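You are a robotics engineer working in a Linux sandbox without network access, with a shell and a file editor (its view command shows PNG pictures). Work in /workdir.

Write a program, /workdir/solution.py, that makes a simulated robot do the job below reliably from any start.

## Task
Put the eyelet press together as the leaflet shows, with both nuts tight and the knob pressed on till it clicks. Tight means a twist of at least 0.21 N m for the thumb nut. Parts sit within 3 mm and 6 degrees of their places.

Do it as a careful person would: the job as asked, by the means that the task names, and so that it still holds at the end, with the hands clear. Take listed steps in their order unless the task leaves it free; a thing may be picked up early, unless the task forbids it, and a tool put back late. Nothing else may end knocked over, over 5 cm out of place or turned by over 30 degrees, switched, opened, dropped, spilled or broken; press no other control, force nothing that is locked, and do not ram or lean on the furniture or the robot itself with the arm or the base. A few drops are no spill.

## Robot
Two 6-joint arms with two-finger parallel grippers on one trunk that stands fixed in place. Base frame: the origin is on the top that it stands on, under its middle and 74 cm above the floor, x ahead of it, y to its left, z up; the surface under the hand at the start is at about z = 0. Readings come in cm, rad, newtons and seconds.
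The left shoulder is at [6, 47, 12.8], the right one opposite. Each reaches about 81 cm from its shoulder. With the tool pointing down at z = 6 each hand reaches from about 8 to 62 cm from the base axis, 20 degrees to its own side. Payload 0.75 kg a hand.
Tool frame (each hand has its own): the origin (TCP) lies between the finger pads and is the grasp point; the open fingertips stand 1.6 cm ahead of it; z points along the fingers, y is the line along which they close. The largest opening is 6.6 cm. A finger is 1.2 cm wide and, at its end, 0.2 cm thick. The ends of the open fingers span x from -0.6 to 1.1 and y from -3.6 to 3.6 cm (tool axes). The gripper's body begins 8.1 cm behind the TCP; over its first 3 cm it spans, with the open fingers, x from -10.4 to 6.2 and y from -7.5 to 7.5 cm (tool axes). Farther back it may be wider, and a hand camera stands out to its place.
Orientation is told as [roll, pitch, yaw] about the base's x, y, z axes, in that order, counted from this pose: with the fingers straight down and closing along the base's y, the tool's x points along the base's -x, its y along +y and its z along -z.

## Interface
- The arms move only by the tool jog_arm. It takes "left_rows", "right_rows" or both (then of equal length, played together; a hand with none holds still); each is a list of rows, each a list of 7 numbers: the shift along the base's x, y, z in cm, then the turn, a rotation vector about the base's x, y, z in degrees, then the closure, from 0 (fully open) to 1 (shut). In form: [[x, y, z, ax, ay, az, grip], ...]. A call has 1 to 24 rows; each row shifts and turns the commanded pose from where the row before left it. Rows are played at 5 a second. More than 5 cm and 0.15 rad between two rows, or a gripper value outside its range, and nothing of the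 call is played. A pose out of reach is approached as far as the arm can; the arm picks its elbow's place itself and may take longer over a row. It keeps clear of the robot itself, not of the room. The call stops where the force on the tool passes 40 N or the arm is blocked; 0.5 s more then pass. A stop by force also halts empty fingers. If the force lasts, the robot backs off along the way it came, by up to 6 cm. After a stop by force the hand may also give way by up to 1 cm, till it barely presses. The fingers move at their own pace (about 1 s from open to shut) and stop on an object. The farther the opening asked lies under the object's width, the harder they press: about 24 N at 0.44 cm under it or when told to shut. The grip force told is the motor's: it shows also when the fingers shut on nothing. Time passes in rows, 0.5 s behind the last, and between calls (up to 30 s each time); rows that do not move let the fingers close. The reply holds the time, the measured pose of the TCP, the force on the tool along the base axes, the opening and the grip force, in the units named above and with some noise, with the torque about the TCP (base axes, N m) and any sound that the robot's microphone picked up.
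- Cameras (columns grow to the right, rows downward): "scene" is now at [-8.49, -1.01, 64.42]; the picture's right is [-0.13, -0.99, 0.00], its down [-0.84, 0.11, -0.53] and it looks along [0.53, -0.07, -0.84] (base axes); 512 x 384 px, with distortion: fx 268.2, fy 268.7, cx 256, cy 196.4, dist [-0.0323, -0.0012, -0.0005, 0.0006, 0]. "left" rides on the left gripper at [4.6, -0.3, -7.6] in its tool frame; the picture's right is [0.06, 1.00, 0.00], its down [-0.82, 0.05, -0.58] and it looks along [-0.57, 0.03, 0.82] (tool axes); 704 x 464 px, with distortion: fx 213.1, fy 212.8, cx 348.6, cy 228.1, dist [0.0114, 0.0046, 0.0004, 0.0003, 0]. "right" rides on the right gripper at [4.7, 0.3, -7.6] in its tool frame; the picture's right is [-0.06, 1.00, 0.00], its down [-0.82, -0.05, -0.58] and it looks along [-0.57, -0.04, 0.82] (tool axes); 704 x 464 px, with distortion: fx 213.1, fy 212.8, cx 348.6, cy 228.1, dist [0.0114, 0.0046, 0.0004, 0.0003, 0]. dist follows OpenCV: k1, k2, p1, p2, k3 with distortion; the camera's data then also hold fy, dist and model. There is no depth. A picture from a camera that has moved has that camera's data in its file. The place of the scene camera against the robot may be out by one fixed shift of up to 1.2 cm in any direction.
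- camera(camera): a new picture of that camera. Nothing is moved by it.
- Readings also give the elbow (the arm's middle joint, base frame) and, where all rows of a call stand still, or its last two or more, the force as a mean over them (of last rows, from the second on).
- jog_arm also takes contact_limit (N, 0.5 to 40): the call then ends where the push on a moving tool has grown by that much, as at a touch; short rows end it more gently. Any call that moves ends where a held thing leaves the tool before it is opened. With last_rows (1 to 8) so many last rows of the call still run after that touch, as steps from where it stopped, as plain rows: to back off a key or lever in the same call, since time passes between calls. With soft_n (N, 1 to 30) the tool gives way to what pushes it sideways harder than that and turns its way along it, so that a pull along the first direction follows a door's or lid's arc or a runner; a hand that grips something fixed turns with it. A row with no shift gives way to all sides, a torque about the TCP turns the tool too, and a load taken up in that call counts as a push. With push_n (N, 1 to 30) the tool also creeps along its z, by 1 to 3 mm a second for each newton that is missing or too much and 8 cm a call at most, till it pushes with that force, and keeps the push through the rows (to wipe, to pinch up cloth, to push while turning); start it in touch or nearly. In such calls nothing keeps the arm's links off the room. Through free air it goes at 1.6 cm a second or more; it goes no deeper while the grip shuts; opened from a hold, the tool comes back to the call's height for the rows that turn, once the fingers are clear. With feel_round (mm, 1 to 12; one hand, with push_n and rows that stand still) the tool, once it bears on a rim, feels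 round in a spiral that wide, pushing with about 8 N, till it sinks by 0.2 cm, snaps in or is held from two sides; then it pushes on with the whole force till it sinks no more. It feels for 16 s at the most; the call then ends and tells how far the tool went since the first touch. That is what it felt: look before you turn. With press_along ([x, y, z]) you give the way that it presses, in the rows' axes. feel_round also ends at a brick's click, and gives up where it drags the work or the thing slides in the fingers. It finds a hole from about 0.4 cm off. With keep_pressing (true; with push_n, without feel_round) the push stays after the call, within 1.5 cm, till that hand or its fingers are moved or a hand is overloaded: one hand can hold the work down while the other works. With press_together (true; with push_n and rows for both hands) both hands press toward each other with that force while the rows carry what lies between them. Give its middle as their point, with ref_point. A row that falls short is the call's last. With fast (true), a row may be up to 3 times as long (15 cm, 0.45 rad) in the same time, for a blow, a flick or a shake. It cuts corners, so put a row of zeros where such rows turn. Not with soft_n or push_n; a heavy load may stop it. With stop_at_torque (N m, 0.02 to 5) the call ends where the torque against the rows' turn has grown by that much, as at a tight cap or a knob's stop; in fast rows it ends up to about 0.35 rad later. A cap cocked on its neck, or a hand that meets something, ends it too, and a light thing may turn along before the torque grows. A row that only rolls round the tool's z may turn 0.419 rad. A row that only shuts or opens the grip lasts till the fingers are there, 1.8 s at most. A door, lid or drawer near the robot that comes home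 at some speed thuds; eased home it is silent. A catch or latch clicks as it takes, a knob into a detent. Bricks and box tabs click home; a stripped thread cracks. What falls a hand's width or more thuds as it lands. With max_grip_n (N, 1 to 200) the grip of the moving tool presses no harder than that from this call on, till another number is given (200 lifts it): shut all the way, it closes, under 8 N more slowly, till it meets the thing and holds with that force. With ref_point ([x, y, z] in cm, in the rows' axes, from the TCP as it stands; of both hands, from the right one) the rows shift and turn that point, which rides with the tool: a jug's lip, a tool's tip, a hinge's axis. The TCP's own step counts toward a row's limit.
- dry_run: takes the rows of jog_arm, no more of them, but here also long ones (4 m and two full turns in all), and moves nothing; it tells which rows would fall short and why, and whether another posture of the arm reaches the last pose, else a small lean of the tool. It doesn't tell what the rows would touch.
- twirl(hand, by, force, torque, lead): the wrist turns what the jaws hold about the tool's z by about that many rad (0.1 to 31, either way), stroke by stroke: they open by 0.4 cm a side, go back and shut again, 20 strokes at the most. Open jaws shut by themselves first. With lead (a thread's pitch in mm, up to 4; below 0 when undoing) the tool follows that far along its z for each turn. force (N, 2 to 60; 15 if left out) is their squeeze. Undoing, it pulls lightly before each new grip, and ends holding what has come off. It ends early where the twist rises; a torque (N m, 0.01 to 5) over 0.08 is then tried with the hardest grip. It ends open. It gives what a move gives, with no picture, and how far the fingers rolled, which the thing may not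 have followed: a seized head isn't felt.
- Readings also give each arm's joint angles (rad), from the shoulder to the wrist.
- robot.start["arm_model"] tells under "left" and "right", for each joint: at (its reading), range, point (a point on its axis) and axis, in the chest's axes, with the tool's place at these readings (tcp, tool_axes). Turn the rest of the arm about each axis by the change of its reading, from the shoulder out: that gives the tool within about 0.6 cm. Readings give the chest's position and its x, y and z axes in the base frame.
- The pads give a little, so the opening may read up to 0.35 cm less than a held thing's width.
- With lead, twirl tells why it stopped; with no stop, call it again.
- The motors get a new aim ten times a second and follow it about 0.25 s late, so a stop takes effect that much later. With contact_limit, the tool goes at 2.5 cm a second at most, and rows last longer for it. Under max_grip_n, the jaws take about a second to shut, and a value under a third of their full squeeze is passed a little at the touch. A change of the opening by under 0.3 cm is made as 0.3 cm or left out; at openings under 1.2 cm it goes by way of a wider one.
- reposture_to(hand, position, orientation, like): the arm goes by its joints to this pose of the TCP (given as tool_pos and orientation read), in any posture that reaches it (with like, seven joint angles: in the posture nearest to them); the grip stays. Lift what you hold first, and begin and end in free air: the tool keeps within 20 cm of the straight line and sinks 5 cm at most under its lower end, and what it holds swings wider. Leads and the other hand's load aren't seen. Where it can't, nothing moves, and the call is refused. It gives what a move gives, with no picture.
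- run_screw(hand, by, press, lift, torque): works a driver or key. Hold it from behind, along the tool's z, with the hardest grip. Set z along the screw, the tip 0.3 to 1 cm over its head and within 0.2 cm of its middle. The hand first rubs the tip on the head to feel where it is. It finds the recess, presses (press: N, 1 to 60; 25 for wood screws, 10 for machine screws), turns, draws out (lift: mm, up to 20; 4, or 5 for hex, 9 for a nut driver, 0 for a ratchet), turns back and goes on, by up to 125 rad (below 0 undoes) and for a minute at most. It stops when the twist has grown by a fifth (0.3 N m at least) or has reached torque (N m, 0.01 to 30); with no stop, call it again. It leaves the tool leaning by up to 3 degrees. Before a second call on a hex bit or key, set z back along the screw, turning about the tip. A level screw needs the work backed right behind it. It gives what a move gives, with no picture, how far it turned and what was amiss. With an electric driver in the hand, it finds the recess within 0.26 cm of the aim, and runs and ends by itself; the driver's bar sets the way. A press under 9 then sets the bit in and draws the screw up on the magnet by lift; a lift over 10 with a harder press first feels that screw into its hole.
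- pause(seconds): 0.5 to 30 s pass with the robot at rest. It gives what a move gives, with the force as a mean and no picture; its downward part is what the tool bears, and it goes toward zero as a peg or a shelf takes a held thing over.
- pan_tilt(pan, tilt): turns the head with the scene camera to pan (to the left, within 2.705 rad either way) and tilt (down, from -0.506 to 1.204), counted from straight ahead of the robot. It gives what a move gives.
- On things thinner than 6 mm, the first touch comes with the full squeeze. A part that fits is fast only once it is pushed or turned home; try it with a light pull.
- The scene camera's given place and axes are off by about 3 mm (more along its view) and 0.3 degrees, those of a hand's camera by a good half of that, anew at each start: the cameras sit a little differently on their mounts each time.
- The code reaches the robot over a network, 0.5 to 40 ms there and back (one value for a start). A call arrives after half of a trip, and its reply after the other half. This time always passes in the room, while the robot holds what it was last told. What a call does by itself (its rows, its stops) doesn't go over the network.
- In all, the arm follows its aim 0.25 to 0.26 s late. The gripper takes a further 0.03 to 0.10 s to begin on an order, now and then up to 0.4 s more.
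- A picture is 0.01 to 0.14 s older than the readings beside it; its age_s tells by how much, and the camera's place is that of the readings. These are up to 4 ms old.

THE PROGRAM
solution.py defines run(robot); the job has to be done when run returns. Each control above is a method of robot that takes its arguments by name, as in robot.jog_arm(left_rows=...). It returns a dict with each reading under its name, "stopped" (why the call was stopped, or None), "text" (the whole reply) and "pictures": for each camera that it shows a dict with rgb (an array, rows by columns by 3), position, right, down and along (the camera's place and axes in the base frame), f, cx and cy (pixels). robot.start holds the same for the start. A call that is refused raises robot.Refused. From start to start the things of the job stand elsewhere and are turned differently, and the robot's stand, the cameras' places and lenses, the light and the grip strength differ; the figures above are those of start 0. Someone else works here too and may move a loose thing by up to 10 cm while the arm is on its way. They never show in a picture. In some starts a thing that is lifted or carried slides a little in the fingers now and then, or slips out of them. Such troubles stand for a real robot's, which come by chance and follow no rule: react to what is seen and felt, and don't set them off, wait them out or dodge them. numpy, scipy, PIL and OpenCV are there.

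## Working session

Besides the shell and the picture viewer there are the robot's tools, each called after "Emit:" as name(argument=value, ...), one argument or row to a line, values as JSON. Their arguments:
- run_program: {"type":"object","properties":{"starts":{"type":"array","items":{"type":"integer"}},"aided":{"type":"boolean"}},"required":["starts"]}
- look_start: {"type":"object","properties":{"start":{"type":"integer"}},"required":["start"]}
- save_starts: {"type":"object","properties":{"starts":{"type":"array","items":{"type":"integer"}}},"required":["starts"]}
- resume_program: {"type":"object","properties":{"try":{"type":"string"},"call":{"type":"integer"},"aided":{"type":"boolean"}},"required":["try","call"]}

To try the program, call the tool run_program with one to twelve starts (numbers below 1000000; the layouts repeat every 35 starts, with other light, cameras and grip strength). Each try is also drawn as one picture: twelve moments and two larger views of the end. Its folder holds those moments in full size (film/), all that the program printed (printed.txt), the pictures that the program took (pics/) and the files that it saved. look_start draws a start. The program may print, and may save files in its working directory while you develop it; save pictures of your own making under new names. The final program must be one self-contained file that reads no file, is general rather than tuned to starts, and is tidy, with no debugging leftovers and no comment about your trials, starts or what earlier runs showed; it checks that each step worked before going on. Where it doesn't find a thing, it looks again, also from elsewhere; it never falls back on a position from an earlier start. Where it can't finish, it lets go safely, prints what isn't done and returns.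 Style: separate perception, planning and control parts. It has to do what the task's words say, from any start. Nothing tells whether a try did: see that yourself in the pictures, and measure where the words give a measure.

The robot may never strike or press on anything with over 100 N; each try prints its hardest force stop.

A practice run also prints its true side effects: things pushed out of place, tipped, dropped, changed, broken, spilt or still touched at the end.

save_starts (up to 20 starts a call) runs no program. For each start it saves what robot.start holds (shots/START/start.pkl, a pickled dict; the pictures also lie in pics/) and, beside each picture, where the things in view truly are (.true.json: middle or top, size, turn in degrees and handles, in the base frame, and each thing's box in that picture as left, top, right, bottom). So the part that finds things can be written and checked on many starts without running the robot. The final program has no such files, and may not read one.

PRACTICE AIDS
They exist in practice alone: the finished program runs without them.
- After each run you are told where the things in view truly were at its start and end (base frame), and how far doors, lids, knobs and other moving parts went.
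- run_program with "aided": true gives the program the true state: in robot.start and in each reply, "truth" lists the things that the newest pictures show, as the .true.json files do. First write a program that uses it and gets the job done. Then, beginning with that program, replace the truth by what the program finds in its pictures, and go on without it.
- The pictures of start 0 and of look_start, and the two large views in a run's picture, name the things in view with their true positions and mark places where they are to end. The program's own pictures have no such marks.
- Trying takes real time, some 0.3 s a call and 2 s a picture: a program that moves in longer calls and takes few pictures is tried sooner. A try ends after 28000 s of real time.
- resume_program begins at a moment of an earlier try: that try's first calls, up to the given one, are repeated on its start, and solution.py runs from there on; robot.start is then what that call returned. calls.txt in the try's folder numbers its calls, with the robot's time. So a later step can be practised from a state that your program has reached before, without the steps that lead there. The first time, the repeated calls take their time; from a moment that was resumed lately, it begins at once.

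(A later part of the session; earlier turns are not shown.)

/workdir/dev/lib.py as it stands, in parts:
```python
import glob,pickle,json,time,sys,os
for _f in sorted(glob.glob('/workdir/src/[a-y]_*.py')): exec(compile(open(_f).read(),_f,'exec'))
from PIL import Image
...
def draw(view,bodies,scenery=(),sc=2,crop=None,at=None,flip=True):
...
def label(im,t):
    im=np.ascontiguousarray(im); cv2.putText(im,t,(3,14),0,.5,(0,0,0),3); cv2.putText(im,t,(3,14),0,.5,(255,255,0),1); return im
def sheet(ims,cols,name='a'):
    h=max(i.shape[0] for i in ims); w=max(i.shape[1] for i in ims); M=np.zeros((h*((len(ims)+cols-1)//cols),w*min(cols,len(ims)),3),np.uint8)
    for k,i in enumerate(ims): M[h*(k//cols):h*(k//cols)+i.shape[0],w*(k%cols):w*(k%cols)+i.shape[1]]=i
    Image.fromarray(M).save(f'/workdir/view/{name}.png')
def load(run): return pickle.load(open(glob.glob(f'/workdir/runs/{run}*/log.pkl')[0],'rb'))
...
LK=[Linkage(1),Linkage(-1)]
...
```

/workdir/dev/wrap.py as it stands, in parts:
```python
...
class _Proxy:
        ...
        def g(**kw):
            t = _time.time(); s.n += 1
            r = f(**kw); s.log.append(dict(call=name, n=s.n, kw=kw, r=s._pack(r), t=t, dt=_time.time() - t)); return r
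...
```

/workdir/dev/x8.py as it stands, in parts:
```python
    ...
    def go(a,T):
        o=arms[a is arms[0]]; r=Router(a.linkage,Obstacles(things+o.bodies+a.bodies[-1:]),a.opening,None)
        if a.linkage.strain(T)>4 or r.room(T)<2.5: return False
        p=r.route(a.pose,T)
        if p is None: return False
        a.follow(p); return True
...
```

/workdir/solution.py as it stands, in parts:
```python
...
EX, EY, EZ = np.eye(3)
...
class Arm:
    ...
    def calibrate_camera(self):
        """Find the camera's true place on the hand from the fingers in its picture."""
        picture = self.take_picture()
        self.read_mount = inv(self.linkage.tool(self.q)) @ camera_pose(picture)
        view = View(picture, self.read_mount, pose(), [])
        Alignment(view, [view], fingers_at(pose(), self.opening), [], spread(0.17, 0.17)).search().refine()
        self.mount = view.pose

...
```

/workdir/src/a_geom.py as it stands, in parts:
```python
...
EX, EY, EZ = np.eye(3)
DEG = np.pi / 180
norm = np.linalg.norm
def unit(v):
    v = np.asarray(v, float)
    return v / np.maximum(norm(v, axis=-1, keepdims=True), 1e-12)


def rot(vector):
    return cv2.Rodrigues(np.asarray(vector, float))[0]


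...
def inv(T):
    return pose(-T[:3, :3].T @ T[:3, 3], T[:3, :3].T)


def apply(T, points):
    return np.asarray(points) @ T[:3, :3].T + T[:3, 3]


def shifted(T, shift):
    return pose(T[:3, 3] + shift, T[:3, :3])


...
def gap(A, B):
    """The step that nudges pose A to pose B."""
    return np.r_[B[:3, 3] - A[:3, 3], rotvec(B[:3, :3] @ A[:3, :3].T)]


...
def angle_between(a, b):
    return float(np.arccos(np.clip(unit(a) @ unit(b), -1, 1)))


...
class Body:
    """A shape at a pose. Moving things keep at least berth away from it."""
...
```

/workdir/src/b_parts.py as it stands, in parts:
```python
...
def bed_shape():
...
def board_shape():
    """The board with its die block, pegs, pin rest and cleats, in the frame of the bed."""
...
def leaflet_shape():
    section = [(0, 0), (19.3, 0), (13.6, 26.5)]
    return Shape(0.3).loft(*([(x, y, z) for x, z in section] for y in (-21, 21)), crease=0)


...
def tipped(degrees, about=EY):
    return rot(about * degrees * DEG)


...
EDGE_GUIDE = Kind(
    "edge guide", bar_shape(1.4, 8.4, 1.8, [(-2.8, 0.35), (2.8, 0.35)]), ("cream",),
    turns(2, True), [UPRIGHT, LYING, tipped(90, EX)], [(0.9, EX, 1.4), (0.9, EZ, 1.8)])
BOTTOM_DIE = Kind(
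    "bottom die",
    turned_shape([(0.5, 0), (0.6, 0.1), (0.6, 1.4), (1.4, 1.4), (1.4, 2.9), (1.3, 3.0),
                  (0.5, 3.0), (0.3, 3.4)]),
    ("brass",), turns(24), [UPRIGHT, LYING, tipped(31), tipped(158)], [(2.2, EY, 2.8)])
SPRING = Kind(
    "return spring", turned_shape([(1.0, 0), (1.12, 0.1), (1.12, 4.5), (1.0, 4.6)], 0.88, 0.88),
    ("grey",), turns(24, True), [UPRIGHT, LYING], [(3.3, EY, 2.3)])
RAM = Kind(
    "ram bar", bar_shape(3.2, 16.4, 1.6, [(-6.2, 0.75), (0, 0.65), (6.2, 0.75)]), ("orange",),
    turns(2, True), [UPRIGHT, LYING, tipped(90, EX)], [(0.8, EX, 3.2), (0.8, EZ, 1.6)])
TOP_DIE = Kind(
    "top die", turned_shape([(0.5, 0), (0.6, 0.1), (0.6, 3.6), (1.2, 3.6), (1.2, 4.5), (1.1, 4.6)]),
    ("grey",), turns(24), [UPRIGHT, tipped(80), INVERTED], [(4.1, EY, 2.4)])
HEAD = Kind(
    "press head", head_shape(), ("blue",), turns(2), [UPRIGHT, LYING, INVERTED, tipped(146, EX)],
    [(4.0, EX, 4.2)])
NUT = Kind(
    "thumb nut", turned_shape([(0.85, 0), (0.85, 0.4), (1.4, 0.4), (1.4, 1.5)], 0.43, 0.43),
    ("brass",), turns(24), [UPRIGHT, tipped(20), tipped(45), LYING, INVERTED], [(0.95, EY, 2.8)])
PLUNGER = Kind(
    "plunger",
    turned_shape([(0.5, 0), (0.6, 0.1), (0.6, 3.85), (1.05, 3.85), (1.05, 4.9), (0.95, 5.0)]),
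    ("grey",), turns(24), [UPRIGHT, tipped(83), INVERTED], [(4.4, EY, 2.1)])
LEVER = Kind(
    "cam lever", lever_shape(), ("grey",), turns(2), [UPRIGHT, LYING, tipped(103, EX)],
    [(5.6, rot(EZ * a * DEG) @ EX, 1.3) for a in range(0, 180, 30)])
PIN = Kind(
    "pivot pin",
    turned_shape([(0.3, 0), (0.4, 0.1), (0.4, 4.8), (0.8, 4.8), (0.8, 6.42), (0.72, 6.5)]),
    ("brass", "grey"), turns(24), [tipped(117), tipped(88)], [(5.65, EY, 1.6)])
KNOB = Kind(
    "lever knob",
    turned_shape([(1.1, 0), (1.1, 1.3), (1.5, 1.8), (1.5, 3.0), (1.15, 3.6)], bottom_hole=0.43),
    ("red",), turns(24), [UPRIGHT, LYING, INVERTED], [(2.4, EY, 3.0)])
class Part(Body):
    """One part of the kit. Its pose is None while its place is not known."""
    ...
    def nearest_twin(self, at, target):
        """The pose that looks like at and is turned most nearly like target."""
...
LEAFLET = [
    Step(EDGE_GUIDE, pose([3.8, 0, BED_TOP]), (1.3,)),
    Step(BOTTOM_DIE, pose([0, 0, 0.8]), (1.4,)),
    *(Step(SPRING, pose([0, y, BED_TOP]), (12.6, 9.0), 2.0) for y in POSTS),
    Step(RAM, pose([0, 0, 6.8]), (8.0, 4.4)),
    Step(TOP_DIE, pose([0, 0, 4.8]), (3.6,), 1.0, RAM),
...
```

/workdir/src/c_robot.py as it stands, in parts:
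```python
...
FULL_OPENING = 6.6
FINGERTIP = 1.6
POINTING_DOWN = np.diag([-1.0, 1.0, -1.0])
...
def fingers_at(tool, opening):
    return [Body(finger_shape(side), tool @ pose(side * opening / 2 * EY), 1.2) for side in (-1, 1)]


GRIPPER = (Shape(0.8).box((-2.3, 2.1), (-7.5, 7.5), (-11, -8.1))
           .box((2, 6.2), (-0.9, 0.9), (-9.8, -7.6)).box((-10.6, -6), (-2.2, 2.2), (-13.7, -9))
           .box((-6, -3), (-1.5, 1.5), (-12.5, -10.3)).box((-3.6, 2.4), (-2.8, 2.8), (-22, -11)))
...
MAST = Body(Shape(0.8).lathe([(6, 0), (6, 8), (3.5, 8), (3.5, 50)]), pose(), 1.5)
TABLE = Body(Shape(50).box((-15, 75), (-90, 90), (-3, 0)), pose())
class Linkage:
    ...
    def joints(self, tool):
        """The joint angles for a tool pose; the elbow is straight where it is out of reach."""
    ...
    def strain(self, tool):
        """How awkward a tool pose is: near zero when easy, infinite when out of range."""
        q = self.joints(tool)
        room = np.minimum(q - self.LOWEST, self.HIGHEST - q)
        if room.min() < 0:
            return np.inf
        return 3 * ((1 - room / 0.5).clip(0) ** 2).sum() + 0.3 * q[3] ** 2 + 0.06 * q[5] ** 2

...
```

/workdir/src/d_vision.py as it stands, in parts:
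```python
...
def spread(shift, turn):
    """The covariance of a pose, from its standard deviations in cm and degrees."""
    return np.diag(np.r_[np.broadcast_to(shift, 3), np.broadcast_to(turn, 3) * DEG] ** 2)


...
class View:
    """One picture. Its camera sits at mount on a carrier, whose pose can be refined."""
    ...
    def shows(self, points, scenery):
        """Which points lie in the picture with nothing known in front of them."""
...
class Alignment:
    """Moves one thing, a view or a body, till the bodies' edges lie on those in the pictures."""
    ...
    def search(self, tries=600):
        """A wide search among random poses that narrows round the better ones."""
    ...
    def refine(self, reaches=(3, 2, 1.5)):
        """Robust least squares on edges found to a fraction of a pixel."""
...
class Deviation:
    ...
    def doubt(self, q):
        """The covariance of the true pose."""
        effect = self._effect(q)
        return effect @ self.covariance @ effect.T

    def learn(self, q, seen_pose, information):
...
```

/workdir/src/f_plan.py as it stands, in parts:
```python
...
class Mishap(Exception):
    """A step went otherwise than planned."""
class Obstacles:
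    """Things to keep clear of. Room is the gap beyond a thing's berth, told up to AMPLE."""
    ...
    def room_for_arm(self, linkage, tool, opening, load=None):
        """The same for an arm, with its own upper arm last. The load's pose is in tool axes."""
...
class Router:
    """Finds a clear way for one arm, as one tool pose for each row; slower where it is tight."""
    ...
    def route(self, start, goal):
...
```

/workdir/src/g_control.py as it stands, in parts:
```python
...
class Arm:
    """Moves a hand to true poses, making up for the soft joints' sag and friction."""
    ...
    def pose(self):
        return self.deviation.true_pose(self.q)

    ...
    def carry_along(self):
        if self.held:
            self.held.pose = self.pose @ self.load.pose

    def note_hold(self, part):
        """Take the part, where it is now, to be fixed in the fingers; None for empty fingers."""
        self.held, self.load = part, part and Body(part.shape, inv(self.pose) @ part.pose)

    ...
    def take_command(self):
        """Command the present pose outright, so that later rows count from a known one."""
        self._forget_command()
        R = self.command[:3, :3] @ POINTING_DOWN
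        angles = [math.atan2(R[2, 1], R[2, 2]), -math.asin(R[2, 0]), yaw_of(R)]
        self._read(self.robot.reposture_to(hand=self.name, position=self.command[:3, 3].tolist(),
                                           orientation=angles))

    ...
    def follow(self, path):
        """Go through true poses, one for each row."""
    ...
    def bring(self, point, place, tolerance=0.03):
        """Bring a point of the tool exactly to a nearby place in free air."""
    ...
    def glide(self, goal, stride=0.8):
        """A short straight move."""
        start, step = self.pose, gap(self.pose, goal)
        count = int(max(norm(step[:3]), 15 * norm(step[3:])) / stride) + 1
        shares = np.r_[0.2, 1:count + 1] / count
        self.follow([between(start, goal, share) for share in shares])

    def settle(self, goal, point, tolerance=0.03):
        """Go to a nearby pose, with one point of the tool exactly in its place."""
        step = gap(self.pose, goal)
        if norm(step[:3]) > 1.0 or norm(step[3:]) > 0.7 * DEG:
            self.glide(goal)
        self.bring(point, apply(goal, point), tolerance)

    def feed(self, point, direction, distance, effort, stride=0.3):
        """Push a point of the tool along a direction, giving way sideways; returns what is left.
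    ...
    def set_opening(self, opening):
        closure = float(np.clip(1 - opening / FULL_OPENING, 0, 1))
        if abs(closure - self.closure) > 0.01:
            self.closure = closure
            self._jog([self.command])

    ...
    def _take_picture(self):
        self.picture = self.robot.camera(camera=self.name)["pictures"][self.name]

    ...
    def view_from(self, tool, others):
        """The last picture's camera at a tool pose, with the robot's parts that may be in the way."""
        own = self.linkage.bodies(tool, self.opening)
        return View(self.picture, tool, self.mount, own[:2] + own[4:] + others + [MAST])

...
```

```bash
cd /workdir && cat >> src/f_plan.py <<'EOF'


PAD = np.array([0.2, 0, FINGERTIP])     # the point between the fingertips, in tool axes
LOOK_FROM = 4.5                         # how far short of a grasp the hand takes its last look
HOVER = 1.5                             # how far short of its first gate a part arrives


def backed(tool, distance):
    return shifted(tool, -distance * tool[:3, 2])


@dataclass(eq=False)
class Grasp:
    tool: np.ndarray    # in the part's frame
    width: float
    cost: float

    @property
    def wide(self):
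        return self.width + 1.6

    @property
    def loose(self):
        return self.width + 0.7


@lru_cache(maxsize=None)
def grasps_of(kind):
    itself, grasps = Obstacles([Body(kind.shape, pose(), 0)]), []
    bites = ((0.3, 0.5), (0.7, 0.0), (1.2, 0.15))
    for hold, degrees, (bite, cost) in itertools.product(kind.holds, range(-180, 180, 10), bites):
        height, closing, width = hold
        along = tipped(degrees, closing) @ (-EZ if abs(closing[2]) < 0.5 else EX)
        R = np.c_[np.cross(closing, along), closing, along]
        tool = pose(height * EZ - R @ (PAD - bite * EZ), R)
        bodies = [*fingers_at(tool, width + 0.1), *fingers_at(backed(tool, 2), width + 0.4),
                  Body(GRIPPER, backed(tool, -1.5))]
        if itself.room(bodies).min() > 0:
            grasps.append(Grasp(tool, width, cost))
    return grasps


class Station:
    """A pose in which a part rests, with what it costs to hold it there in each way."""

    def __init__(self, kind, at, hands):
        self.hands, self.grasps = hands, grasps_of(kind)    # a hand is a linkage with its obstacles
        self.tools = np.array([[at @ S @ g.tool for S in kind.symmetries] for g in self.grasps])
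        self.costs = np.full((len(hands), *self.tools.shape[:2]), np.inf)
        for grasp, twin in np.argwhere(self.tools[:, :, 2, 2] < -0.3):
            tool = self.tools[grasp, twin]
            lean = math.acos(min(-tool[2, 2], 1))
            for hand, (linkage, _) in enumerate(hands):
                self.costs[hand, grasp, twin] = linkage.strain(tool) + lean ** 2
        self.checked = set()

    def check(self, hand, grasp):
        """Look into the best twin for a hand and grasp; False if that changes its cost."""
        way = hand, grasp, self.costs[hand, grasp].argmin()
        if way in self.checked:
            return True
        self.checked.add(way)
        self.costs[way] += self.trouble(*self.hands[hand], self.grasps[grasp], self.tools[way[1:]])
        return False

    def tool(self, hand, grasp):
        return self.tools[grasp, self.costs[hand, grasp].argmin()]

    def trouble(self, linkage, obstacles, grasp, tool):
        worst = 0.0
        for at in (tool, backed(tool, 2), backed(tool, LOOK_FROM), shifted(tool, 3 * EZ)):
            room = obstacles.room_for_arm(linkage, at, grasp.wide).min()
            if room < 0:
                return np.inf
            worst = max(worst, 0.5 * linkage.strain(at) + 2 * max(0.4 - room, 0))
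        return worst


class Seat(Station):
    """A part's place in the press."""

    def __init__(self, step, at, hands):
        super().__init__(step.kind, at, hands)
        self.step, self.axis = step, at[:3, 2]

    def shortfall(self, linkage, obstacles, grasp, tool):
        """How far short of the seat the fingers have to let go."""
        for short in np.arange(0, self.step.drop + 0.01, 0.2):
            at = shifted(tool, short * self.axis)
            if obstacles.room_for_arm(linkage, at, grasp.loose).min() > 0:
                return short
        return np.inf

    def trouble(self, linkage, obstacles, grasp, tool):
        short = self.shortfall(linkage, obstacles, grasp, tool)
        if short == np.inf:
            return np.inf
        worst = 0.0
        for at in (backed(shifted(tool, short * self.axis), 2),
                   shifted(tool, (self.step.gates[0] + HOVER) * self.axis)):
            if obstacles.room_for_arm(linkage, at, grasp.loose).min() < 0:
                return np.inf
            worst = max(worst, linkage.strain(at))
        return 0.5 * worst + short


@dataclass(eq=False)
class Move:
    """Taking a part and leaving it elsewhere."""

    hand: int
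    grasp: Grasp
    take: np.ndarray
    leave: np.ndarray
    target: Station


def first_move(source, stops, seat, regrasps):
    """The first move of the cheapest way from source to seat with so many regrasps at stops."""
    grasp_costs = np.array([grasp.cost for grasp in source.grasps])
    best = {station: station.costs.min(2) for station in (source, *stops, seat)}
    for _ in range(6000):
        layers = [[source], *[stops] * regrasps, [seat]]
        arrived, trail = np.zeros(1), []
        for here, there in itertools.pairwise(layers):
            taking, leaving = (np.array([best[s] + grasp_costs / 2 for s in layer]).reshape(len(layer), -1)
                               for layer in (here, there))
            holding = arrived[:, None] + taking
            total = holding.min(0) + leaving
            arrived = total.min(1)
            trail.append((here, there, holding.argmin(0), total.argmin(1)))
        if arrived[0] == np.inf:
            return None
        index, sound = 0, True
        for here, there, came_from, held_by in reversed(trail):
            way = divmod(held_by[index], len(grasp_costs))
            target, index = there[index], came_from[held_by[index]]
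            for station in (target, here[index]):
                sound &= station.check(*way)
                best[station][way] = station.costs[way].min()
        if sound:
            return Move(way[0], source.grasps[way[1]], source.tool(*way), target.tool(*way), target)
    return None


def gazing(eye, target, mount):
    """The tool pose whose camera is at eye and has the target just beyond the fingertips."""
    sight = unit(target - eye)
    across = unit(np.cross(EZ, sight))
    along = tipped(22, across) @ sight
    R = np.c_[np.cross(across, along), across, along]
    return pose(eye - R @ mount[:3, 3], R)


def vantage(arm, obstacles, target, merit):
    """The best tool pose from which to watch a target; merit rates a pose from 0 to 1."""
    options = [(-0.25, arm.pose)]
    for azimuth, pitch, distance in itertools.product(range(0, 360, 15), (12, 25, 40, 55), (16, 20, 26)):
        eye = target + distance * tipped(azimuth, EZ) @ tipped(-pitch) @ EX
        tool = gazing(eye, target, arm.mount)
        options.append((0.1 * arm.linkage.strain(tool), tool))
    rated = [(merit(tool) * (1 - cost), tool) for cost, tool in options if cost < 0.6]
    for _, tool in sorted(rated, key=lambda option: -option[0]):
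        if obstacles.room_for_arm(arm.linkage, tool, arm.opening).min() > 1.0:
            return tool
    return None
EOF
cat > src/e_world.py <<'EOF'


# ======================================================================================
# Perception, second half: what lies where.
# ======================================================================================

class World:
    """What is known of the work place. The bed fixes the frame, even if its board slides."""

    def __init__(self):
        self.bed = self.board = self.leaflet = None
        self.parts = [Part(step.kind) for step in LEAFLET]
        self.seated = []

    @property
    def fixture(self):
        return [self.bed, self.board, *self.seated]

    @property
    def things(self):
        return [self.bed, self.board, self.leaflet, *(p for p in self.parts if p.pose is not None)]

    def host(self, step):
        return next((part for part in self.seated if part.kind is step.host), None)

    def seat(self, step):
        """Where a step's part belongs, given how its host sits."""
        if step.host is None:
            return self.bed.pose @ step.seat
        hosts_seat = next(earlier.seat for earlier in LEAFLET if earlier.kind is step.host)
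        return self.host(step).pose @ inv(hosts_seat) @ step.seat

    def register(self, view, doubt):
        """Refine a view's pose on the bed, the board and the seated parts."""
        return Alignment(view, [view], self.fixture, self.things, doubt, 4).search().refine()

    def refit(self, part, views, covariance):
        """Refine a part's pose; returns the share of its edges that the views bear out."""
        return Alignment(part, views, [part], self.things, covariance, 2).search().refine().agreement
EOF
cat > src/h_task.py <<'EOF'


# ======================================================================================
# The job.
# ======================================================================================

class Cell:
    """Both arms among the things: looking and getting about."""

    def __init__(self, robot):
        self.robot, self.world = robot, World()
        self.arms = [Arm(robot, "left"), Arm(robot, "right")]

    def other(self, arm):
        return self.arms[arm is self.arms[0]]

    def standing(self, *ignored):
        """Everything that stays where it is."""
        bodies = [TABLE, MAST, *(arm.bodies[-1] for arm in self.arms), *self.world.things]
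        return [body for body in bodies if body not in ignored]

    def _route(self, arm, goal):
        obstacles = Obstacles(self.standing(arm.held) + self.other(arm).bodies[:-1])
        return Router(arm.linkage, obstacles, arm.opening, arm.load).route(arm.pose, goal)

    def park(self, arm):
        goal = pose([20, 50 * arm.side, 24], tipped(-45 * arm.side, EZ) @ POINTING_DOWN)
        if not arm.held and norm(gap(arm.pose, goal)) > 2:
            arm.follow(self._route(arm, goal) or [arm.pose])

    def travel(self, arm, goal, *later):
        """Go to a tool pose; the other arm makes room for it and for any later poses."""
        other = self.other(arm)
        in_the_way = Obstacles(other.bodies[:-1])
        if any(in_the_way.room(arm.linkage.bodies(tool, FULL_OPENING)).min() < 1 for tool in (goal, *later)):
            self.park(other)
        path = self._route(arm, goal)
        if path is None:
            self.park(other)
            path = self._route(arm, goal)
        if path is None:
            raise Mishap(f"no clear way for the {arm.name} arm")
        arm.follow(path)

    def look(self, arm):
        """A picture from a hand, placed exactly against the bed."""
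        view = arm.view(self.other(arm).bodies)
        fit = self.world.register(view, arm.deviation.doubt(arm.q))
        if fit.agreement > 0.4:
            arm.deviation.learn(arm.q, view.pose, fit.information)
            arm.carry_along()
        else:
            view.pose = arm.pose
        return view

    def watch(self, arm, target, *later):
        """Bring a free hand's camera to where it adds most to what the other hand sees."""
        worker = self.other(arm)
        swept = [body for tool in (worker.pose, *later)
                 for body in worker.linkage.bodies(tool, FULL_OPENING)]
        points = target + np.array(list(itertools.product((-1.5, 0, 1.5), repeat=3)))
        theirs = unit(target - (worker.pose @ worker.mount)[:3, 3])
        blinds = worker.bodies

        def merit(tool):
            view = arm.view_from(tool, blinds)
            sight = target - view.eye
            return (view.shows(points, [self.world.leaflet]).mean() / math.sqrt(norm(sight))
                    * norm(np.cross(unit(sight), theirs)) * norm(unit(sight)[:2]))

        arm.set_opening(FULL_OPENING)
        tool = vantage(arm, Obstacles(self.standing() + swept), target, merit)
        if tool is not None and norm(gap(arm.pose, tool)) > 0.1:
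            self.travel(arm, tool)


class Assembler:
    """Does the steps of the leaflet, checking each."""

    def __init__(self, cell):
        self.cell, self.world, self.arms = cell, cell.world, cell.arms

    def plan(self, step, part):
        hands = [(arm.linkage, Obstacles(self.cell.standing(part))) for arm in self.arms]
        source, seat = Station(part.kind, part.pose, hands), Seat(step, self.world.seat(step), hands)
        move = first_move(source, [], seat, 0)
        if move is None:
            raise Mishap(f"no way to take the {part.kind.name} to its place")
        return move

    def pick(self, arm, part, move):
        arm.set_opening(move.grasp.wide)
        self.cell.travel(arm, backed(move.take, LOOK_FROM), move.take)
        views = [self.cell.look(arm)]
        if self.world.refit(part, views, spread((0.4, 0.4, 0.12), (1.5, 1.5, 3))) < 0.4:
            raise Mishap(f"the {part.kind.name} is not where it was")
        take = part.nearest_twin(part.pose, move.take @ inv(move.grasp.tool)) @ move.grasp.tool
        arm.settle(backed(take, 2.2), PAD, 0.15)
        arm.settle(take, PAD, 0.05)
        arm.set_opening(0)
        if abs(arm.opening + 0.15 - move.grasp.width) > 0.4:
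            raise Mishap(f"the fingers missed the {part.kind.name}")
        part.pose = shifted(part.pose, -apply(inv(arm.pose), part.middle)[1] * arm.pose[:3, 1])
        arm.note_hold(part)
        arm.feed(PAD, EZ, 0.6, 1.0)
        arm.glide(shifted(arm.pose, 2.4 * EZ))

    def measure_hold(self, arm, views):
        part = arm.held
        if self.world.refit(part, views, spread(0.2, 3)) < 0.3:
            raise Mishap(f"the {part.kind.name} has moved in the fingers")
        arm.note_hold(part)

    def line_up(self, arm, step, short):
        """Hold the part square on its axis, a given way short of its seat."""
        part = arm.held
        for attempt in range(5):
            self.measure_hold(arm, [self.cell.look(each) for each in self.arms])
            seat = self.world.seat(step)
            part.pose = part.nearest_twin(part.pose, seat)
            arm.note_hold(part)
            goal = seat @ pose(short * EZ)
            error = gap(part.pose, goal)
            if norm(np.cross(error[:3], seat[:3, 2])) < 0.04 and norm(error[:3]) < 0.12 and norm(error[3:]) < 1 * DEG:
                return
            tip = arm.load.pose[:3, 3]
            if norm(error[:3]) > 0.6 or norm(error[3:]) > 0.7 * DEG:
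                arm.settle(goal @ pose(0.35 * EZ) @ inv(arm.load.pose), tip, 0.08)
            arm.bring(tip, goal[:3, 3])

    def insert(self, arm, step, move):
        part, seat = arm.held, move.target
        hover = shifted(move.leave, (step.gates[0] + HOVER) * seat.axis)
        self.cell.travel(arm, hover, move.leave)
        release = seat.shortfall(*seat.hands[move.hand], move.grasp, move.leave)
        stops = [gate + 0.8 for gate in step.gates[1:]] + [release]
        for gate, stop in zip(step.gates, stops):
            self.cell.watch(self.cell.other(arm), apply(self.world.seat(step), gate * EZ), move.leave)
            self.line_up(arm, step, gate + 0.2)
            at = self.world.seat(step)
            left = arm.feed(arm.load.pose[:3, 3], -at[:3, 2], (inv(at) @ part.pose)[2, 3] - stop, 0.5)
            if left > 0.2 and step.kind is not NUT:
                raise Mishap(f"the {part.kind.name} stuck {left:.1f} cm short")

    def let_go(self, arm, grasp):
        arm.note_hold(None)
        arm.set_opening(grasp.loose)
        arm.feed(PAD, -arm.pose[:3, 2], 0.6, 1.0)
        arm.glide(backed(arm.pose, 2.4))

    def check_seat(self, step, part):
        seat = self.world.seat(step)
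        part.pose = seat
        agreement = self.world.refit(part, [self.cell.look(arm) for arm in self.arms], spread(0.1, 1))
        error = gap(seat, part.nearest_twin(part.pose, seat))
        if agreement < 0.3 or norm(error[:3]) > 0.25 or norm(error[3:]) > 5 * DEG:
            raise Mishap(f"the {part.kind.name} does not sit in its place")
        self.world.seated.append(part)

    def do(self, step):
        part = next(p for p in self.world.parts if p.kind is step.kind and p not in self.world.seated)
        move = self.plan(step, part)
        arm = self.arms[move.hand]
        self.pick(arm, part, move)
        self.insert(arm, step, move)
        self.let_go(arm, move.grasp)
        self.check_seat(step, part)
EOF
cat > dev/aid.py <<'EOF'
KINDS={k.name:k for k in (EDGE_GUIDE,BOTTOM_DIE,SPRING,RAM,TOP_DIE,HEAD,NUT,PLUNGER,LEVER,PIN,KNOB)}
def aided_world(w,th):
    bd=[t for t in th if t['name']=='bottom die'][0]['centre']; B=pose([bd[0]-3,bd[1]-16,.9])
    w.bed=Body(bed_shape(),B); w.board=Body(board_shape(),B); w.leaflet=Body(leaflet_shape(),B@pose([23.5,0,-.9]),1.5)
    for t in th:
        if t['name'] in KINDS:
            k=KINDS[t['name']]; p=next(p for p in w.parts if p.kind is k and p.pose is None)
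            R=rot(EZ*(t['yaw']+90)*DEG)@tipped(-t['tilt']); p.pose=pose(np.array(t['centre'])-R@k.shape.middle,R)
EOF
cat > dev/t17.py <<'EOF'
exec(open('/workdir/dev/lib.py').read()); exec(open('/workdir/dev/aid.py').read())
class R: pass
for s in map(int,sys.argv[1:]):
    r=R(); r.start=pickle.load(open(f'/workdir/shots/{s}/start.pkl','rb')); c=Cell(r); w=c.world; aided_world(w,json.load(open(f'/workdir/shots/{s}/pics/000_scene.true.json'))['things']); A=Assembler(c); print('start',s,w.bed.pose[:2,3])
    for st in LEAFLET:
        p=next(p for p in w.parts if p.kind is st.kind and p not in w.seated); t=time.time()
        try:
            m=A.plan(st,p); L=LK[m.hand]; f=lambda T:'lean %2.0f az %4.0f q5 %4.0f str %.1f'%(angle_between(T[:3,2],-EZ)/DEG,np.arctan2(T[1,2],T[0,2])/DEG,L.joints(T)[5]/DEG,L.strain(T))
            print(' ',st.kind.name.ljust(14),m.hand,'c',m.grasp.cost,'w',m.grasp.width,'|',f(m.take),'|',f(m.leave),'short %.1f'%m.target.shortfall(*m.target.hands[m.hand],m.grasp,m.leave),'%.1fs'%(time.time()-t))
        except Mishap as e: print(' ',e,'%.1fs'%(time.time()-t))
        p.pose=w.seat(st); w.seated.append(p)
EOF
python3 dev/t17.py 0 6 30
```

```text
start 0 [24. -3.]
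  edge guide     0 c 0.5 w 1.4 | lean  0 az  171 q5   -4 str 0.5 | lean  0 az  135 q5   23 str 0.1 short 0.0 0.2s
  bottom die     0 c 0.5 w 2.8 | lean  0 az    0 q5    2 str 0.0 | lean  0 az    0 q5  -25 str 0.0 short 0.0 0.6s
  return spring  0 c 0.0 w 2.3 | lean 20 az  -27 q5  -61 str 0.1 | lean 20 az  -75 q5   11 str 0.0 short 0.0 2.5s
  return spring  0 c 0.0 w 2.3 | lean 20 az  -30 q5  -91 str 0.2 | lean 20 az  -75 q5    4 str 0.0 short 0.0 1.5s
  ram bar        0 c 0.5 w 3.2 | lean 10 az  -64 q5   45 str 0.0 | lean 10 az  -90 q5   22 str 0.0 short 0.0 0.3s
  top die        0 c 0.0 w 2.4 | lean 10 az  -21 q5   -9 str 0.0 | lean 10 az  -75 q5    5 str 0.0 short 0.8 1.3s
  press head     1 c 0.0 w 4.2 | lean  0 az    0 q5  -62 str 0.1 | lean  0 az    0 q5  -22 str 0.0 short 0.0 0.1s
  thumb nut      1 c 0.5 w 2.8 | lean 10 az  136 q5  -89 str 0.2 | lean 10 az   75 q5   -5 str 0.0 short 0.0 0.8s
  thumb nut      1 c 0.5 w 2.8 | lean  0 az    0 q5   -4 str 0.0 | lean  0 az    0 q5    5 str 0.0 short 0.0 0.6s
  no way to take the plunger to its place 10.8s
  cam lever      1 c 0.0 w 1.3 | lean 10 az  102 q5  -52 str 0.1 | lean 10 az   30 q5   40 str 0.0 short 0.0 0.5s
  pivot pin      1 c 0.5 w 1.6 | lean 47 az   -2 q5  140 str 1.5 | lean 25 az   35 q5   87 str 0.2 short 0.0 0.8s
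  lever knob     1 c 0.0 w 3.0 | lean 20 az  -92 q5   -1 str 0.0 | lean 20 az   15 q5 -121 str 0.3 short 0.0 0.2s
start 6 [29. -8.]
  edge guide     0 c 0.5 w 1.4 | lean 10 az  166 q5  -19 str 0.0 | lean 10 az  -90 q5 -152 str 3.2 short 0.0 0.2s
  bottom die     1 c 0.5 w 2.8 | lean 20 az   90 q5  -32 str 0.1 | lean 20 az    0 q5   80 str 0.2 short 0.0 0.6s
  return spring  0 c 0.0 w 2.3 | lean 20 az  -37 q5  -68 str 0.2 | lean 20 az  -60 q5   -7 str 0.0 short 0.0 1.8s
  return spring  0 c 0.0 w 2.3 | lean 40 az   87 q5   15 str 0.0 | lean 40 az  -45 q5  130 str 0.5 short 0.0 0.9s
  ram bar        0 c 0.5 w 3.2 | lean 20 az   77 q5   57 str 0.2 | lean 20 az  -90 q5 -151 str 0.9 short 0.0 0.2s
  top die        0 c 0.0 w 2.4 | lean 20 az  -54 q5   39 str 0.1 | lean 20 az  -75 q5   10 str 0.0 short 0.8 0.5s
  press head     1 c 0.0 w 4.2 | lean  0 az    0 q5  -42 str 0.0 | lean  0 az    0 q5  -30 str 0.0 short 0.0 0.0s
  thumb nut      1 c 0.5 w 2.8 | lean  0 az    0 q5    7 str 0.0 | lean  0 az    0 q5    3 str 0.0 short 0.0 0.8s
  thumb nut      1 c 0.5 w 2.8 | lean  0 az    0 q5  -84 str 0.1 | lean  0 az    0 q5   -5 str 0.0 short 0.0 1.0s
  no way to take the plunger to its place 10.1s
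  cam lever      1 c 0.0 w 1.3 | lean 10 az   30 q5    6 str 0.0 | lean 10 az   60 q5   -1 str 0.0 short 0.0 0.1s
  pivot pin      1 c 0.5 w 1.6 | lean 47 az   -2 q5  141 str 2.3 | lean 20 az    0 q5   75 str 0.1 short 0.0 0.9s
  lever knob     1 c 0.0 w 3.0 | lean 20 az -163 q5   -3 str 0.0 | lean 20 az  120 q5  112 str 0.3 short 0.0 0.2s
start 30 [19.  2.]
  edge guide     0 c 0.5 w 1.4 | lean  0 az   74 q5   85 str 0.3 | lean  0 az  135 q5   20 str 0.0 short 0.0 0.1s
  bottom die     0 c 0.5 w 2.8 | lean  0 az    0 q5   -1 str 0.0 | lean  0 az    0 q5  -29 str 0.0 short 0.0 0.6s
  return spring  0 c 0.0 w 2.3 | lean 30 az  129 q5    3 str 0.0 | lean 30 az -165 q5  -61 str 0.1 short 0.0 3.3s
  return spring  0 c 0.0 w 2.3 | lean 20 az   13 q5 -142 str 0.5 | lean 20 az  -75 q5   -1 str 0.0 short 0.0 2.9s
  no way to take the ram bar to its place 0.3s
  top die        0 c 0.0 w 2.4 | lean  0 az    0 q5   20 str 0.0 | lean  0 az    0 q5    1 str 0.0 short 0.6 1.2s
  press head     1 c 0.0 w 4.2 | lean 10 az   11 q5   21 str 0.0 | lean 10 az   90 q5  -16 str 0.0 short 0.0 0.0s
  thumb nut      1 c 0.5 w 2.8 | lean 20 az   40 q5   92 str 0.2 | lean 20 az   75 q5    2 str 0.0 short 0.0 0.6s
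  no way to take the thumb nut to its place 7.2s
  plunger        0 c 0.0 w 2.1 | lean  1 az   11 q5  -66 str 0.1 | lean  0 az    0 q5  -74 str 0.1 short 3.0 10.0s
  cam lever      0 c 0.0 w 1.3 | lean 10 az  -76 q5   22 str 0.0 | lean 10 az  -30 q5  -47 str 0.0 short 0.0 0.1s
  no way to take the pivot pin to its place 1.2s
  lever knob     1 c 0.0 w 3.0 | lean 20 az -108 q5   -3 str 0.0 | lean 20 az  120 q5  130 str 0.3 short 0.0 0.2s
```

```bash
cd /workdir && cat > dev/wrap.py <<'EOF'


# ---------------------------------------------------------------- development only
import pickle as _pickle, time as _time, traceback as _tb
class _Proxy:
    def __init__(s, robot):
        s._r = robot; s.Refused = robot.Refused; s.start = robot.start; s.log = [dict(call='start', kw={}, r=s._pack(robot.start), t=_time.time())]; s.n = 0; s.truth = robot.start.get('truth'); s.pics = {}
    def _pack(s, r):
        r = dict(r)
        if r.get('pictures'):
            r['pictures'] = {k: {**p, 'rgb': cv2.imencode('.jpg', p['rgb'][..., ::-1], [cv2.IMWRITE_JPEG_QUALITY, 96, cv2.IMWRITE_JPEG_SAMPLING_FACTOR, cv2.IMWRITE_JPEG_SAMPLING_FACTOR_444])[1], 'jpg': 1} for k, p in r['pictures'].items()}
        return r
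    def __getattr__(s, name):
        f = getattr(s._r, name)
        def g(**kw):
            t = _time.time(); s.n += 1
            r = f(**kw); s.log.append(dict(call=name, n=s.n, kw=kw, r=s._pack(r), t=t, dt=_time.time() - t))
            for p in (r.get('pictures') or {}).values(): p['n'] = s.n
            if r.get('truth'): s.truth = r['truth']
            extra = [l for l in r.get('text', '').split('\n') if l and not l.startswith(('left_', 'right_', 'time_s', 'chest', 'head pan', 'truth'))]
            if extra and name != 'camera': say('   >', name, ' | '.join(extra)[:400])
            return r
        return g
_P = None; _T = open('trace.txt', 'w')
def say(*a): print(_P.n if _P else 0, *a, file=_T, flush=True)
def note(tag, **k):
    if _P: _P.log.append(dict(call='note', tag=tag, n=_P.n, **k))
def _g(d): return '[%5.1f %5.1f %5.1f mm %4.1f %4.1f %4.1f]' % (*(d[:3] * 10), *(d[3:] / DEG))
def _patch(cls, name):
    def deco(f):
        old = getattr(cls, name); setattr(cls, name, lambda s, *a, **k: f(old, s, *a, **k))
    return deco
_C = []
def _state():
    c = _C[0]; w = c.world
    return dict(bed=w.bed and w.bed.pose, leaflet=w.leaflet and w.leaflet.pose, parts=[p.pose for p in w.parts], seated=[w.parts.index(p) for p in w.seated],
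                arms=[dict(pose=a.pose, opening=a.opening, held=a.held and w.parts.index(a.held), state=a.deviation.state.copy(), cov=a.deviation.covariance.copy(), mount=a.mount, read_mount=a.read_mount, command=a.command, extra_slack=a.extra_slack.copy(), closure=a.closure) for a in c.arms])
@_patch(Cell, '__init__')
def _(old, s, *a): old(s, *a); _C[:] = [s]
@_patch(View, '__init__')
def _(old, s, picture, *a): old(s, picture, *a); s.n = picture.get('n', 0)
@_patch(World, 'register')
def _(old, s, view, *a, **k):
    T = view.pose; fit = old(s, view, *a, **k); say('      register', _g(gap(T, view.pose)), '%.2f' % fit.agreement, sum(map(len, fit.outlines)))
    note('view', pic=view.n, pose=view.pose, before=T, mount=view.mount, state=_state()); return fit
@_patch(World, 'refit')
def _(old, s, part, views, *a, **k):
    T = part.pose; r = old(s, part, views, *a, **k); say('     refit', part.kind.name, _g(gap(T, part.nearest_twin(part.pose, T))), '%.2f' % r, 'at', _g(gap(pose(), part.nearest_twin(inv(s.bed.pose) @ part.pose, pose()))), [v.n for v in views])
    note('refit', part=s.parts.index(part) if part in s.parts else None, pics=[v.n for v in views], before=T, state=_state()); return r
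@_patch(Arm, 'feed')
def _(old, s, point, d, dist, *a, **k):
    p = apply(s.pose, point); T = s.pose; n = _P.n; r = old(s, point, d, dist, *a, **k)
    say('    feed %.2f' % dist, 'left %.2f' % r, 'moved', _g(np.r_[apply(s.pose, point) - p, gap(T, s.pose)[3:]]), _P.n - n, 'calls'); return r
@_patch(Arm, 'bring')
def _(old, s, point, place, *a, **k):
    e = place - apply(s.pose, point); n = _P.n; old(s, point, place, *a, **k); say('       bring', (e * 10).round(1), '->', ((place - apply(s.pose, point)) * 10).round(1), _P.n - n)
@_patch(Arm, 'follow')
def _(old, s, path): old(s, path); say('       follow', s.name, len(path), _g(gap(path[-1], s.pose)))
@_patch(Arm, 'set_opening')
def _(old, s, o, *a, **k):
    n = _P.n; old(s, o, *a, **k)
    if _P.n > n: say('    opening', s.name, '%.2f -> %.2f' % (o, s.opening))
@_patch(Mishap, '__init__')
def _(old, s, *a): Exception.__init__(s, *a); say('!! MISHAP', *a)
@_patch(Assembler, 'do')
def _(old, s, step, *a):
    say('STEP', LEAFLET.index(step), step.kind.name, 'real %.0f' % (_time.time() - _P.log[0]['t'])); note('step', i=LEAFLET.index(step), state=_state()); return old(s, step, *a)
@_patch(Assembler, 'plan')
def _(old, s, *a, **k):
    t = _time.time(); m = old(s, *a, **k); L = s.arms[m.hand].linkage
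    f = lambda T: '%s lean %2.0f az %4.0f q5 %4.0f' % (T[:3, 3].round(1), angle_between(T[:3, 2], -EZ) / DEG, np.arctan2(T[1, 2], T[0, 2]) / DEG, L.joints(T)[5] / DEG)
    say('  plan', 'LR'[m.hand], m.grasp.cost, '|', f(m.take), '|', f(m.leave), type(m.target).__name__, '%.1fs' % (_time.time() - t)); return m
_run = run
def run(robot):
    global _P
    _P = _Proxy(robot); t0 = _time.time()
    np.set_printoptions(precision=2, suppress=True, linewidth=200)
    try: _run(_P)
    except Exception: print(_tb.format_exc()[-700:]); say(_tb.format_exc())
    finally:
        say('END real %.0f s, in calls %.0f s' % (_time.time() - t0, sum(e.get('dt', 0) for e in _P.log)))
        if _C: note('end', state=_state())
        _pickle.dump(_P.log, open('log.pkl', 'wb'))
EOF
cat >> dev/aid.py <<'EOF'
def restore(c,st):
    w=c.world; w.bed=Body(bed_shape(),st['bed']); w.board=Body(board_shape(),st['bed']); w.leaflet=Body(leaflet_shape(),st['leaflet'],1.5)
    for p,T in zip(w.parts,st['parts']): p.pose=T
    w.seated=[w.parts[i] for i in st['seated']]
    for a,d in zip(c.arms,st['arms']):
        a.deviation.state,a.deviation.covariance=d['state'].copy(),d['cov'].copy()
        for k in ('mount','read_mount','command','extra_slack','closure'): setattr(a,k,d[k])
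EOF
cat > dev/x9.py <<'EOF'
def begin(robot):
    c=Cell(robot)
    if RESUME:
        restore(c,RESUME)
        for a in c.arms: a._take_picture()
        return c
    aided_world(c.world,robot.start['truth'])
    for a in c.arms: a.take_command(); a.calibrate_camera()
    for a in c.arms: c.park(a)
    for a in c.arms:
        for x,y in ((-10,20),(10,20)):
            c.travel(a,pose(apply(c.world.bed.pose,[x,y*a.side,20.5]),rot(-EZ*80*DEG*a.side)@rot(-EY*10*DEG)@POINTING_DOWN)); c.look(a)
    return c
def run(robot):
    c=begin(robot); A=Assembler(c)
    for st in LEAFLET[len(c.world.seated):7]: A.do(st)
EOF
cat > mk.py <<'EOF'
"""mk.py EXPERIMENT [RUN STEP|end]: build solution.py for development"""
import sys,glob,pickle,numpy as np
src=''.join(open(f).read() for f in sorted(glob.glob('/workdir/src/[a-y]_*.py')))
res='None'
if len(sys.argv)>2:
    log=pickle.load(open(glob.glob(f'/workdir/runs/{sys.argv[2]}*/log.pkl')[0],'rb'))
    e=[e for e in log if (e.get('tag')=='step' and str(e['i'])==sys.argv[3]) or e.get('tag')==sys.argv[3]][0]; print('resume after call',e['n'])
    def r(x):
        if isinstance(x,np.ndarray): return 'np.array(%r)'%x.tolist()
        if isinstance(x,dict): return '{'+','.join('%r:%s'%(k,r(v)) for k,v in x.items())+'}'
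        if isinstance(x,list): return '['+','.join(map(r,x))+']'
        return repr(x)
    res=r(e['state'])
x='' if sys.argv[1]=='-' else '\nRESUME='+res+'\n'+open('/workdir/dev/aid.py').read()+''.join(open(f'/workdir/dev/{n}.py').read() for n in sys.argv[1].split(','))
open('/workdir/solution.py','w').write(src+x+open('/workdir/dev/wrap.py').read())
EOF
python3 mk.py x9 && cd /tmp && python3 /workdir/solution.py
```

```text
(no output)
```

Emit:
run_program(
  starts=[0],
  aided=true,
)

```text
start 0: the program ran to its end; ended at 44 s after 45 calls; force stops 0; side effects: press guide is still touched; press guide does not stay where it was left; picture: runs/018_start0/film.png
truly, at the start (base frame, cm): bottom die middle [27.0, 13.0, 5.2], turned -90.0 degrees; edge guide middle [15.3, 32.3, 1.8], turned -54.0 degrees; return spring middle [21.7, 14.9, 3.2], turned 108.0 degrees; return spring middle [8.5, 18.6, 2.3], turned 45.0 degrees; ram bar middle [41.3, 28.5, 1.7], turned -64.0 degrees; top die middle [30.9, 33.9, 3.2], turned 144.0 degrees; press head middle [27.9, -40.6, 4.0], turned 79.0 degrees; plunger middle [29.8, 28.9, 3.4], turned 144.0 degrees; cam lever middle [36.1, -3.3, 5.5], turned 162.0 degrees; pivot pin middle [28.6, -29.0, 3.1], turned -92.0 degrees; thumb nut middle [15.4, -26.5, 1.7], turned 1.0 degrees; thumb nut middle [7.7, -24.0, 0.8], turned -30.0 degrees; lever knob middle [7.1, -31.8, 1.8], turned 28.0 degrees; packing card middle [52.5, 74.8, 6.4], turned 0.0 degrees; roll of pouch cloth middle [50.4, -75.0, 4.2], turned -180.0 degrees; packing card middle [52.5, 78.4, 6.4], turned 0.0 degrees
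truly, at the end (base frame, cm): bottom die middle [27.0, 13.0, 5.2], turned -90.0 degrees; edge guide middle [27.9, -3.1, 5.3], turned -90.0 degrees; return spring middle [21.7, 14.9, 3.2], turned 108.0 degrees; return spring middle [8.5, 18.6, 2.3], turned 45.0 degrees; ram bar middle [41.3, 28.5, 1.7], turned -64.0 degrees; top die middle [30.9, 33.9, 3.2], turned 144.0 degrees; press head middle [27.9, -40.6, 4.0], turned 79.0 degrees; plunger middle [29.8, 28.9, 3.4], turned 144.0 degrees; cam lever middle [36.1, -3.3, 5.5], turned 163.0 degrees; pivot pin middle [28.6, -29.0, 3.1], turned -92.0 degrees; thumb nut middle [15.4, -26.5, 1.7], turned 1.0 degrees; thumb nut middle [7.7, -24.0, 0.8], turned -30.0 degrees; lever knob middle [7.1, -31.8, 1.8], turned 28.0 degrees; press bed middle [24.0, -3.0, 8.3], turned -90.0 degrees; press kit board middle [29.0, -3.0, 2.5], turned -90.0 degrees; press leaflet middle [57.7, -7.1, 13.3], turned -92.0 degrees
                  ~^^^^^^^^^^^^^^^^^
  File "solution.py", line 1613, in _
    say('STEP', LEAFLET.index(step), step.kind.name, 'real %.0f' % (_time.time() - _P.log[0]['t'])); note('step', i=LEAFLET.index(step), state=_state()); return old(s, step, *a)
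                                                                                                                                                                 ~~~^^^^^^^^^^^^^
  File "solution.py", line 1511, in do
    self.insert(arm, step, move)
    ~~~~~~~~~~~^^^^^^^^^^^^^^^^^
  File "solution.py", line 1489, in insert
    raise Mishap(f"the {part.kind.name} stuck {left:.1f} cm short")
<run_path>.Mishap: the edge guide stuck 1.3 cm short
```

```bash
cd /workdir && cat runs/018_start0/trace.txt | head -60; cat >> dev/lib.py <<'EOF'
def unpic(e):
    p=dict(next(iter(e['r']['pictures'].values()))); p['rgb']=cv2.imdecode(p['rgb'],-1)
    if p.get('jpg'): p['rgb']=np.ascontiguousarray(p['rgb'][...,::-1])
    return p
def world_of(st):
    w=World(); w.bed=Body(bed_shape(),st['bed']); w.board=Body(board_shape(),st['bed']); w.leaflet=Body(leaflet_shape(),st['leaflet'],1.5)
    for p,T in zip(w.parts,st['parts']): p.pose=T
    w.seated=[w.parts[i] for i in st['seated']]; return w
def view_of(log,n):
    c=next(e for e in log if e['call']=='camera' and e['n']==n); e=[e for e in log if e.get('tag')=='view' and e['pic']==n][-1]; i=int(c['kw']['camera']=='right')
    bod=[LK[k].bodies(e['pose'] if k==i else a['pose'],a['opening']) for k,a in enumerate(e['state']['arms'])]
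    v=View(unpic(c),e['pose'],e['mount'],bod[i][:2]+bod[i][4:]+bod[1-i]+[MAST]); v.n=n; return v
EOF
cat > show.py <<'EOF'
"""show.py RUN N [N..] [-r] [-zZOOM]: overlay of the refit noted at call N (or of picture N)"""
exec(open('/workdir/dev/lib.py').read())
log=load(sys.argv[1]); ims=[]; raw='-r' in sys.argv; z=[float(a[2:]) for a in sys.argv if a.startswith('-z')]; z=z[0] if z else 1
for n in [int(a) for a in sys.argv[2:] if a[0]!='-']:
    E=[e for e in log if e.get('tag')=='refit' and e['n']==n and e['part'] is not None]
    if E and '-f' not in sys.argv:
        e=E[-1]; w=world_of(e['state']); p=w.parts[e['part']]
        for k in e['pics']:
            v=view_of(log,k); sc=z*min(6,150/(213*max(p.shape.radius,2.2)/norm(v.eye-p.middle))*(1.4 if p.shape.radius>4 else 1))
            ims.append(label(draw(v,[] if raw else [p]+[b for b in w.fixture if b is not p],w.things,sc,(500,400),p.middle),str(k)))
    else:
        e=[e for e in log if e.get('tag')=='view' and e['pic']==n][-1]; w=world_of(e['state']); ims.append(label(draw(view_of(log,n),[] if raw else w.things,[],z),str(n)))
sheet(ims,2 if len(ims)<5 or ims[0].shape[1]>600 else 3)
EOF
```

```text
5    > jog_arm left joints allow a turn about the tool's z of: [1.92, -4.014]
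5        follow left 6 [  0.8  -1.8  -0.8 mm -0.0  0.0  0.1]
6    > jog_arm right joints allow a turn about the tool's z of: [4.014, -1.92]
6        follow right 6 [ -3.3   1.2  -1.6 mm -0.1 -0.2 -0.1]
7    > jog_arm left joints allow a turn about the tool's z of: [2.967, -3.142]
7        follow left 9 [ -0.2   1.4   0.6 mm  0.3  0.3 -0.0]
8       register [ -2.4   1.5  -0.5 mm -0.5  1.9  3.3] 0.91 539
9    > jog_arm left joints allow a turn about the tool's z of: [2.269, -3.665]
9        follow left 5 [  0.2   5.5   3.1 mm -0.1  0.0  0.3]
10       register [  0.4   0.2   0.7 mm -0.1  0.1  0.0] 0.88 363
11    > jog_arm right joints allow a turn about the tool's z of: [3.142, -2.793]
11        follow right 8 [ -0.8  -1.8  -1.6 mm  0.1 -0.0 -0.1]
12       register [ -4.7   1.8  -0.3 mm  1.2  1.3  0.1] 0.89 391
13    > jog_arm right joints allow a turn about the tool's z of: [3.665, -2.269]
13        follow right 5 [  0.2  -0.4  -0.1 mm -0.2 -0.0 -0.4]
14       register [  0.1  -2.0   1.2 mm  0.2  0.1 -0.1] 0.85 290
14 STEP 0 edge guide real 27
14   plan L 0.5 | [15.4 32.1  3.1] lean  0 az  171 q5   -4 | [27.8 -3.2  5.3] lean  0 az  135 q5   23 Seat 0.2s
15    > jog_arm left joints allow a turn about the tool's z of: [2.269, -3.665]
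15     opening left 3.00 -> 3.01
16    > jog_arm left joints allow a turn about the tool's z of: [2.967, -2.967]
16        follow left 7 [ -0.3  -2.3   0.3 mm  0.1 -0.1 -0.0]
17       register [ -0.4   0.4  -0.2 mm -0.1 -0.0  0.0] 0.93 236
17      refit edge guide [  0.1   0.4  -0.0 mm  0.3 -0.2 -0.4] 0.97 at [-86.9 353.4  -0.0 mm  0.3 -0.3 35.6] [17]
18    > jog_arm left joints allow a turn about the tool's z of: [2.967, -2.967]
18        follow left 4 [  0.5  -0.7   0.5 mm -0.2  0.1 -0.2]
18        bring [-0.5  0.7 -0.5] -> [-0.5  0.7 -0.5] 0
19    > jog_arm left joints allow a turn about the tool's z of: [2.967, -2.967]
19        follow left 4 [  0.6  -0.7   0.6 mm -0.2  0.0  0.1]
20    > jog_arm left joints allow a turn about the tool's z of: [2.967, -2.967]
21    > jog_arm left joints allow a turn about the tool's z of: [2.967, -2.967]
22    > jog_arm left joints allow a turn about the tool's z of: [2.967, -2.967]
23    > jog_arm left joints allow a turn about the tool's z of: [2.967, -2.967]
24    > jog_arm left joints allow a turn about the tool's z of: [2.967, -2.967]
24        bring [-0.6  0.8 -0.6] -> [ 0.3  0.7 -0.8] 5
25    > jog_arm left joints allow a turn about the tool's z of: [2.967, -2.967]
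25     opening left 0.00 -> 1.30
26    > jog_arm left joints allow a turn about the tool's z of: [2.967, -2.967]
27    > jog_arm left joints allow a turn about the tool's z of: [2.967, -2.967]
28    > jog_arm left joints allow a turn about the tool's z of: [2.967, -2.967]
28     feed 0.60 left -0.08 moved [ -1.0   1.8   6.8 mm -0.2 -0.1  0.0] 3 calls
29    > jog_arm left joints allow a turn about the tool's z of: [2.967, -2.967]
29        follow left 5 [ -0.2   0.8  -1.4 mm  0.1  0.1  0.1]
30    > jog_arm left joints allow a turn about the tool's z of: [2.443, -3.491]
30        follow left 17 [  0.2  -1.0   1.3 mm -0.1 -0.0 -0.1]
31    > jog_arm right joints allow a turn about the tool's z of: [5.061, -0.873]
31        follow right 13 [  1.0   1.4  -0.1 mm -0.2 -0.1  0.1]
32       register [  1.0  -0.3   0.1 mm  0.1  0.1  0.0] 0.89 359
33       register [  1.6  -0.5  -0.7 mm  0.1  0.0 -0.2] 0.89 381
33      refit edge guide [  0.0   0.1   0.4 mm -0.1 -0.1 -0.1] 0.86 at [ 38.2  -0.8  49.0 mm -1.1 -0.2 -0.1] [32, 33]
34    > jog_arm left joints allow a turn about the tool's z of: [2.618, -3.491]
34        follow left 3 [  0.9   0.3  -0.5 mm  0.1  0.0  0.1]
35    > jog_arm left joints allow a turn about the tool's z of: [2.618, -3.491]
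35        bring [-0.9 -0.3  0.5] -> [ 0.1  0.6 -0.1] 1
36    > jog_arm left joints allow a turn about the tool's z of: [2.443, -3.491]
37    > jog_arm left joints allow a turn about the tool's z of: [2.443, -3.491]
38    > jog_arm left joints allow a turn about the tool's z of: [2.443, -3.491]
39    > jog_arm left joints allow a turn about the tool's z of: [2.443, -3.491]
40    > jog_arm left joints allow a turn about the tool's z of: [2.443, -3.491]
40        bring [ 0.1  0.6 -3.6] -> [-0.1 -0.4 -0.1] 5
```

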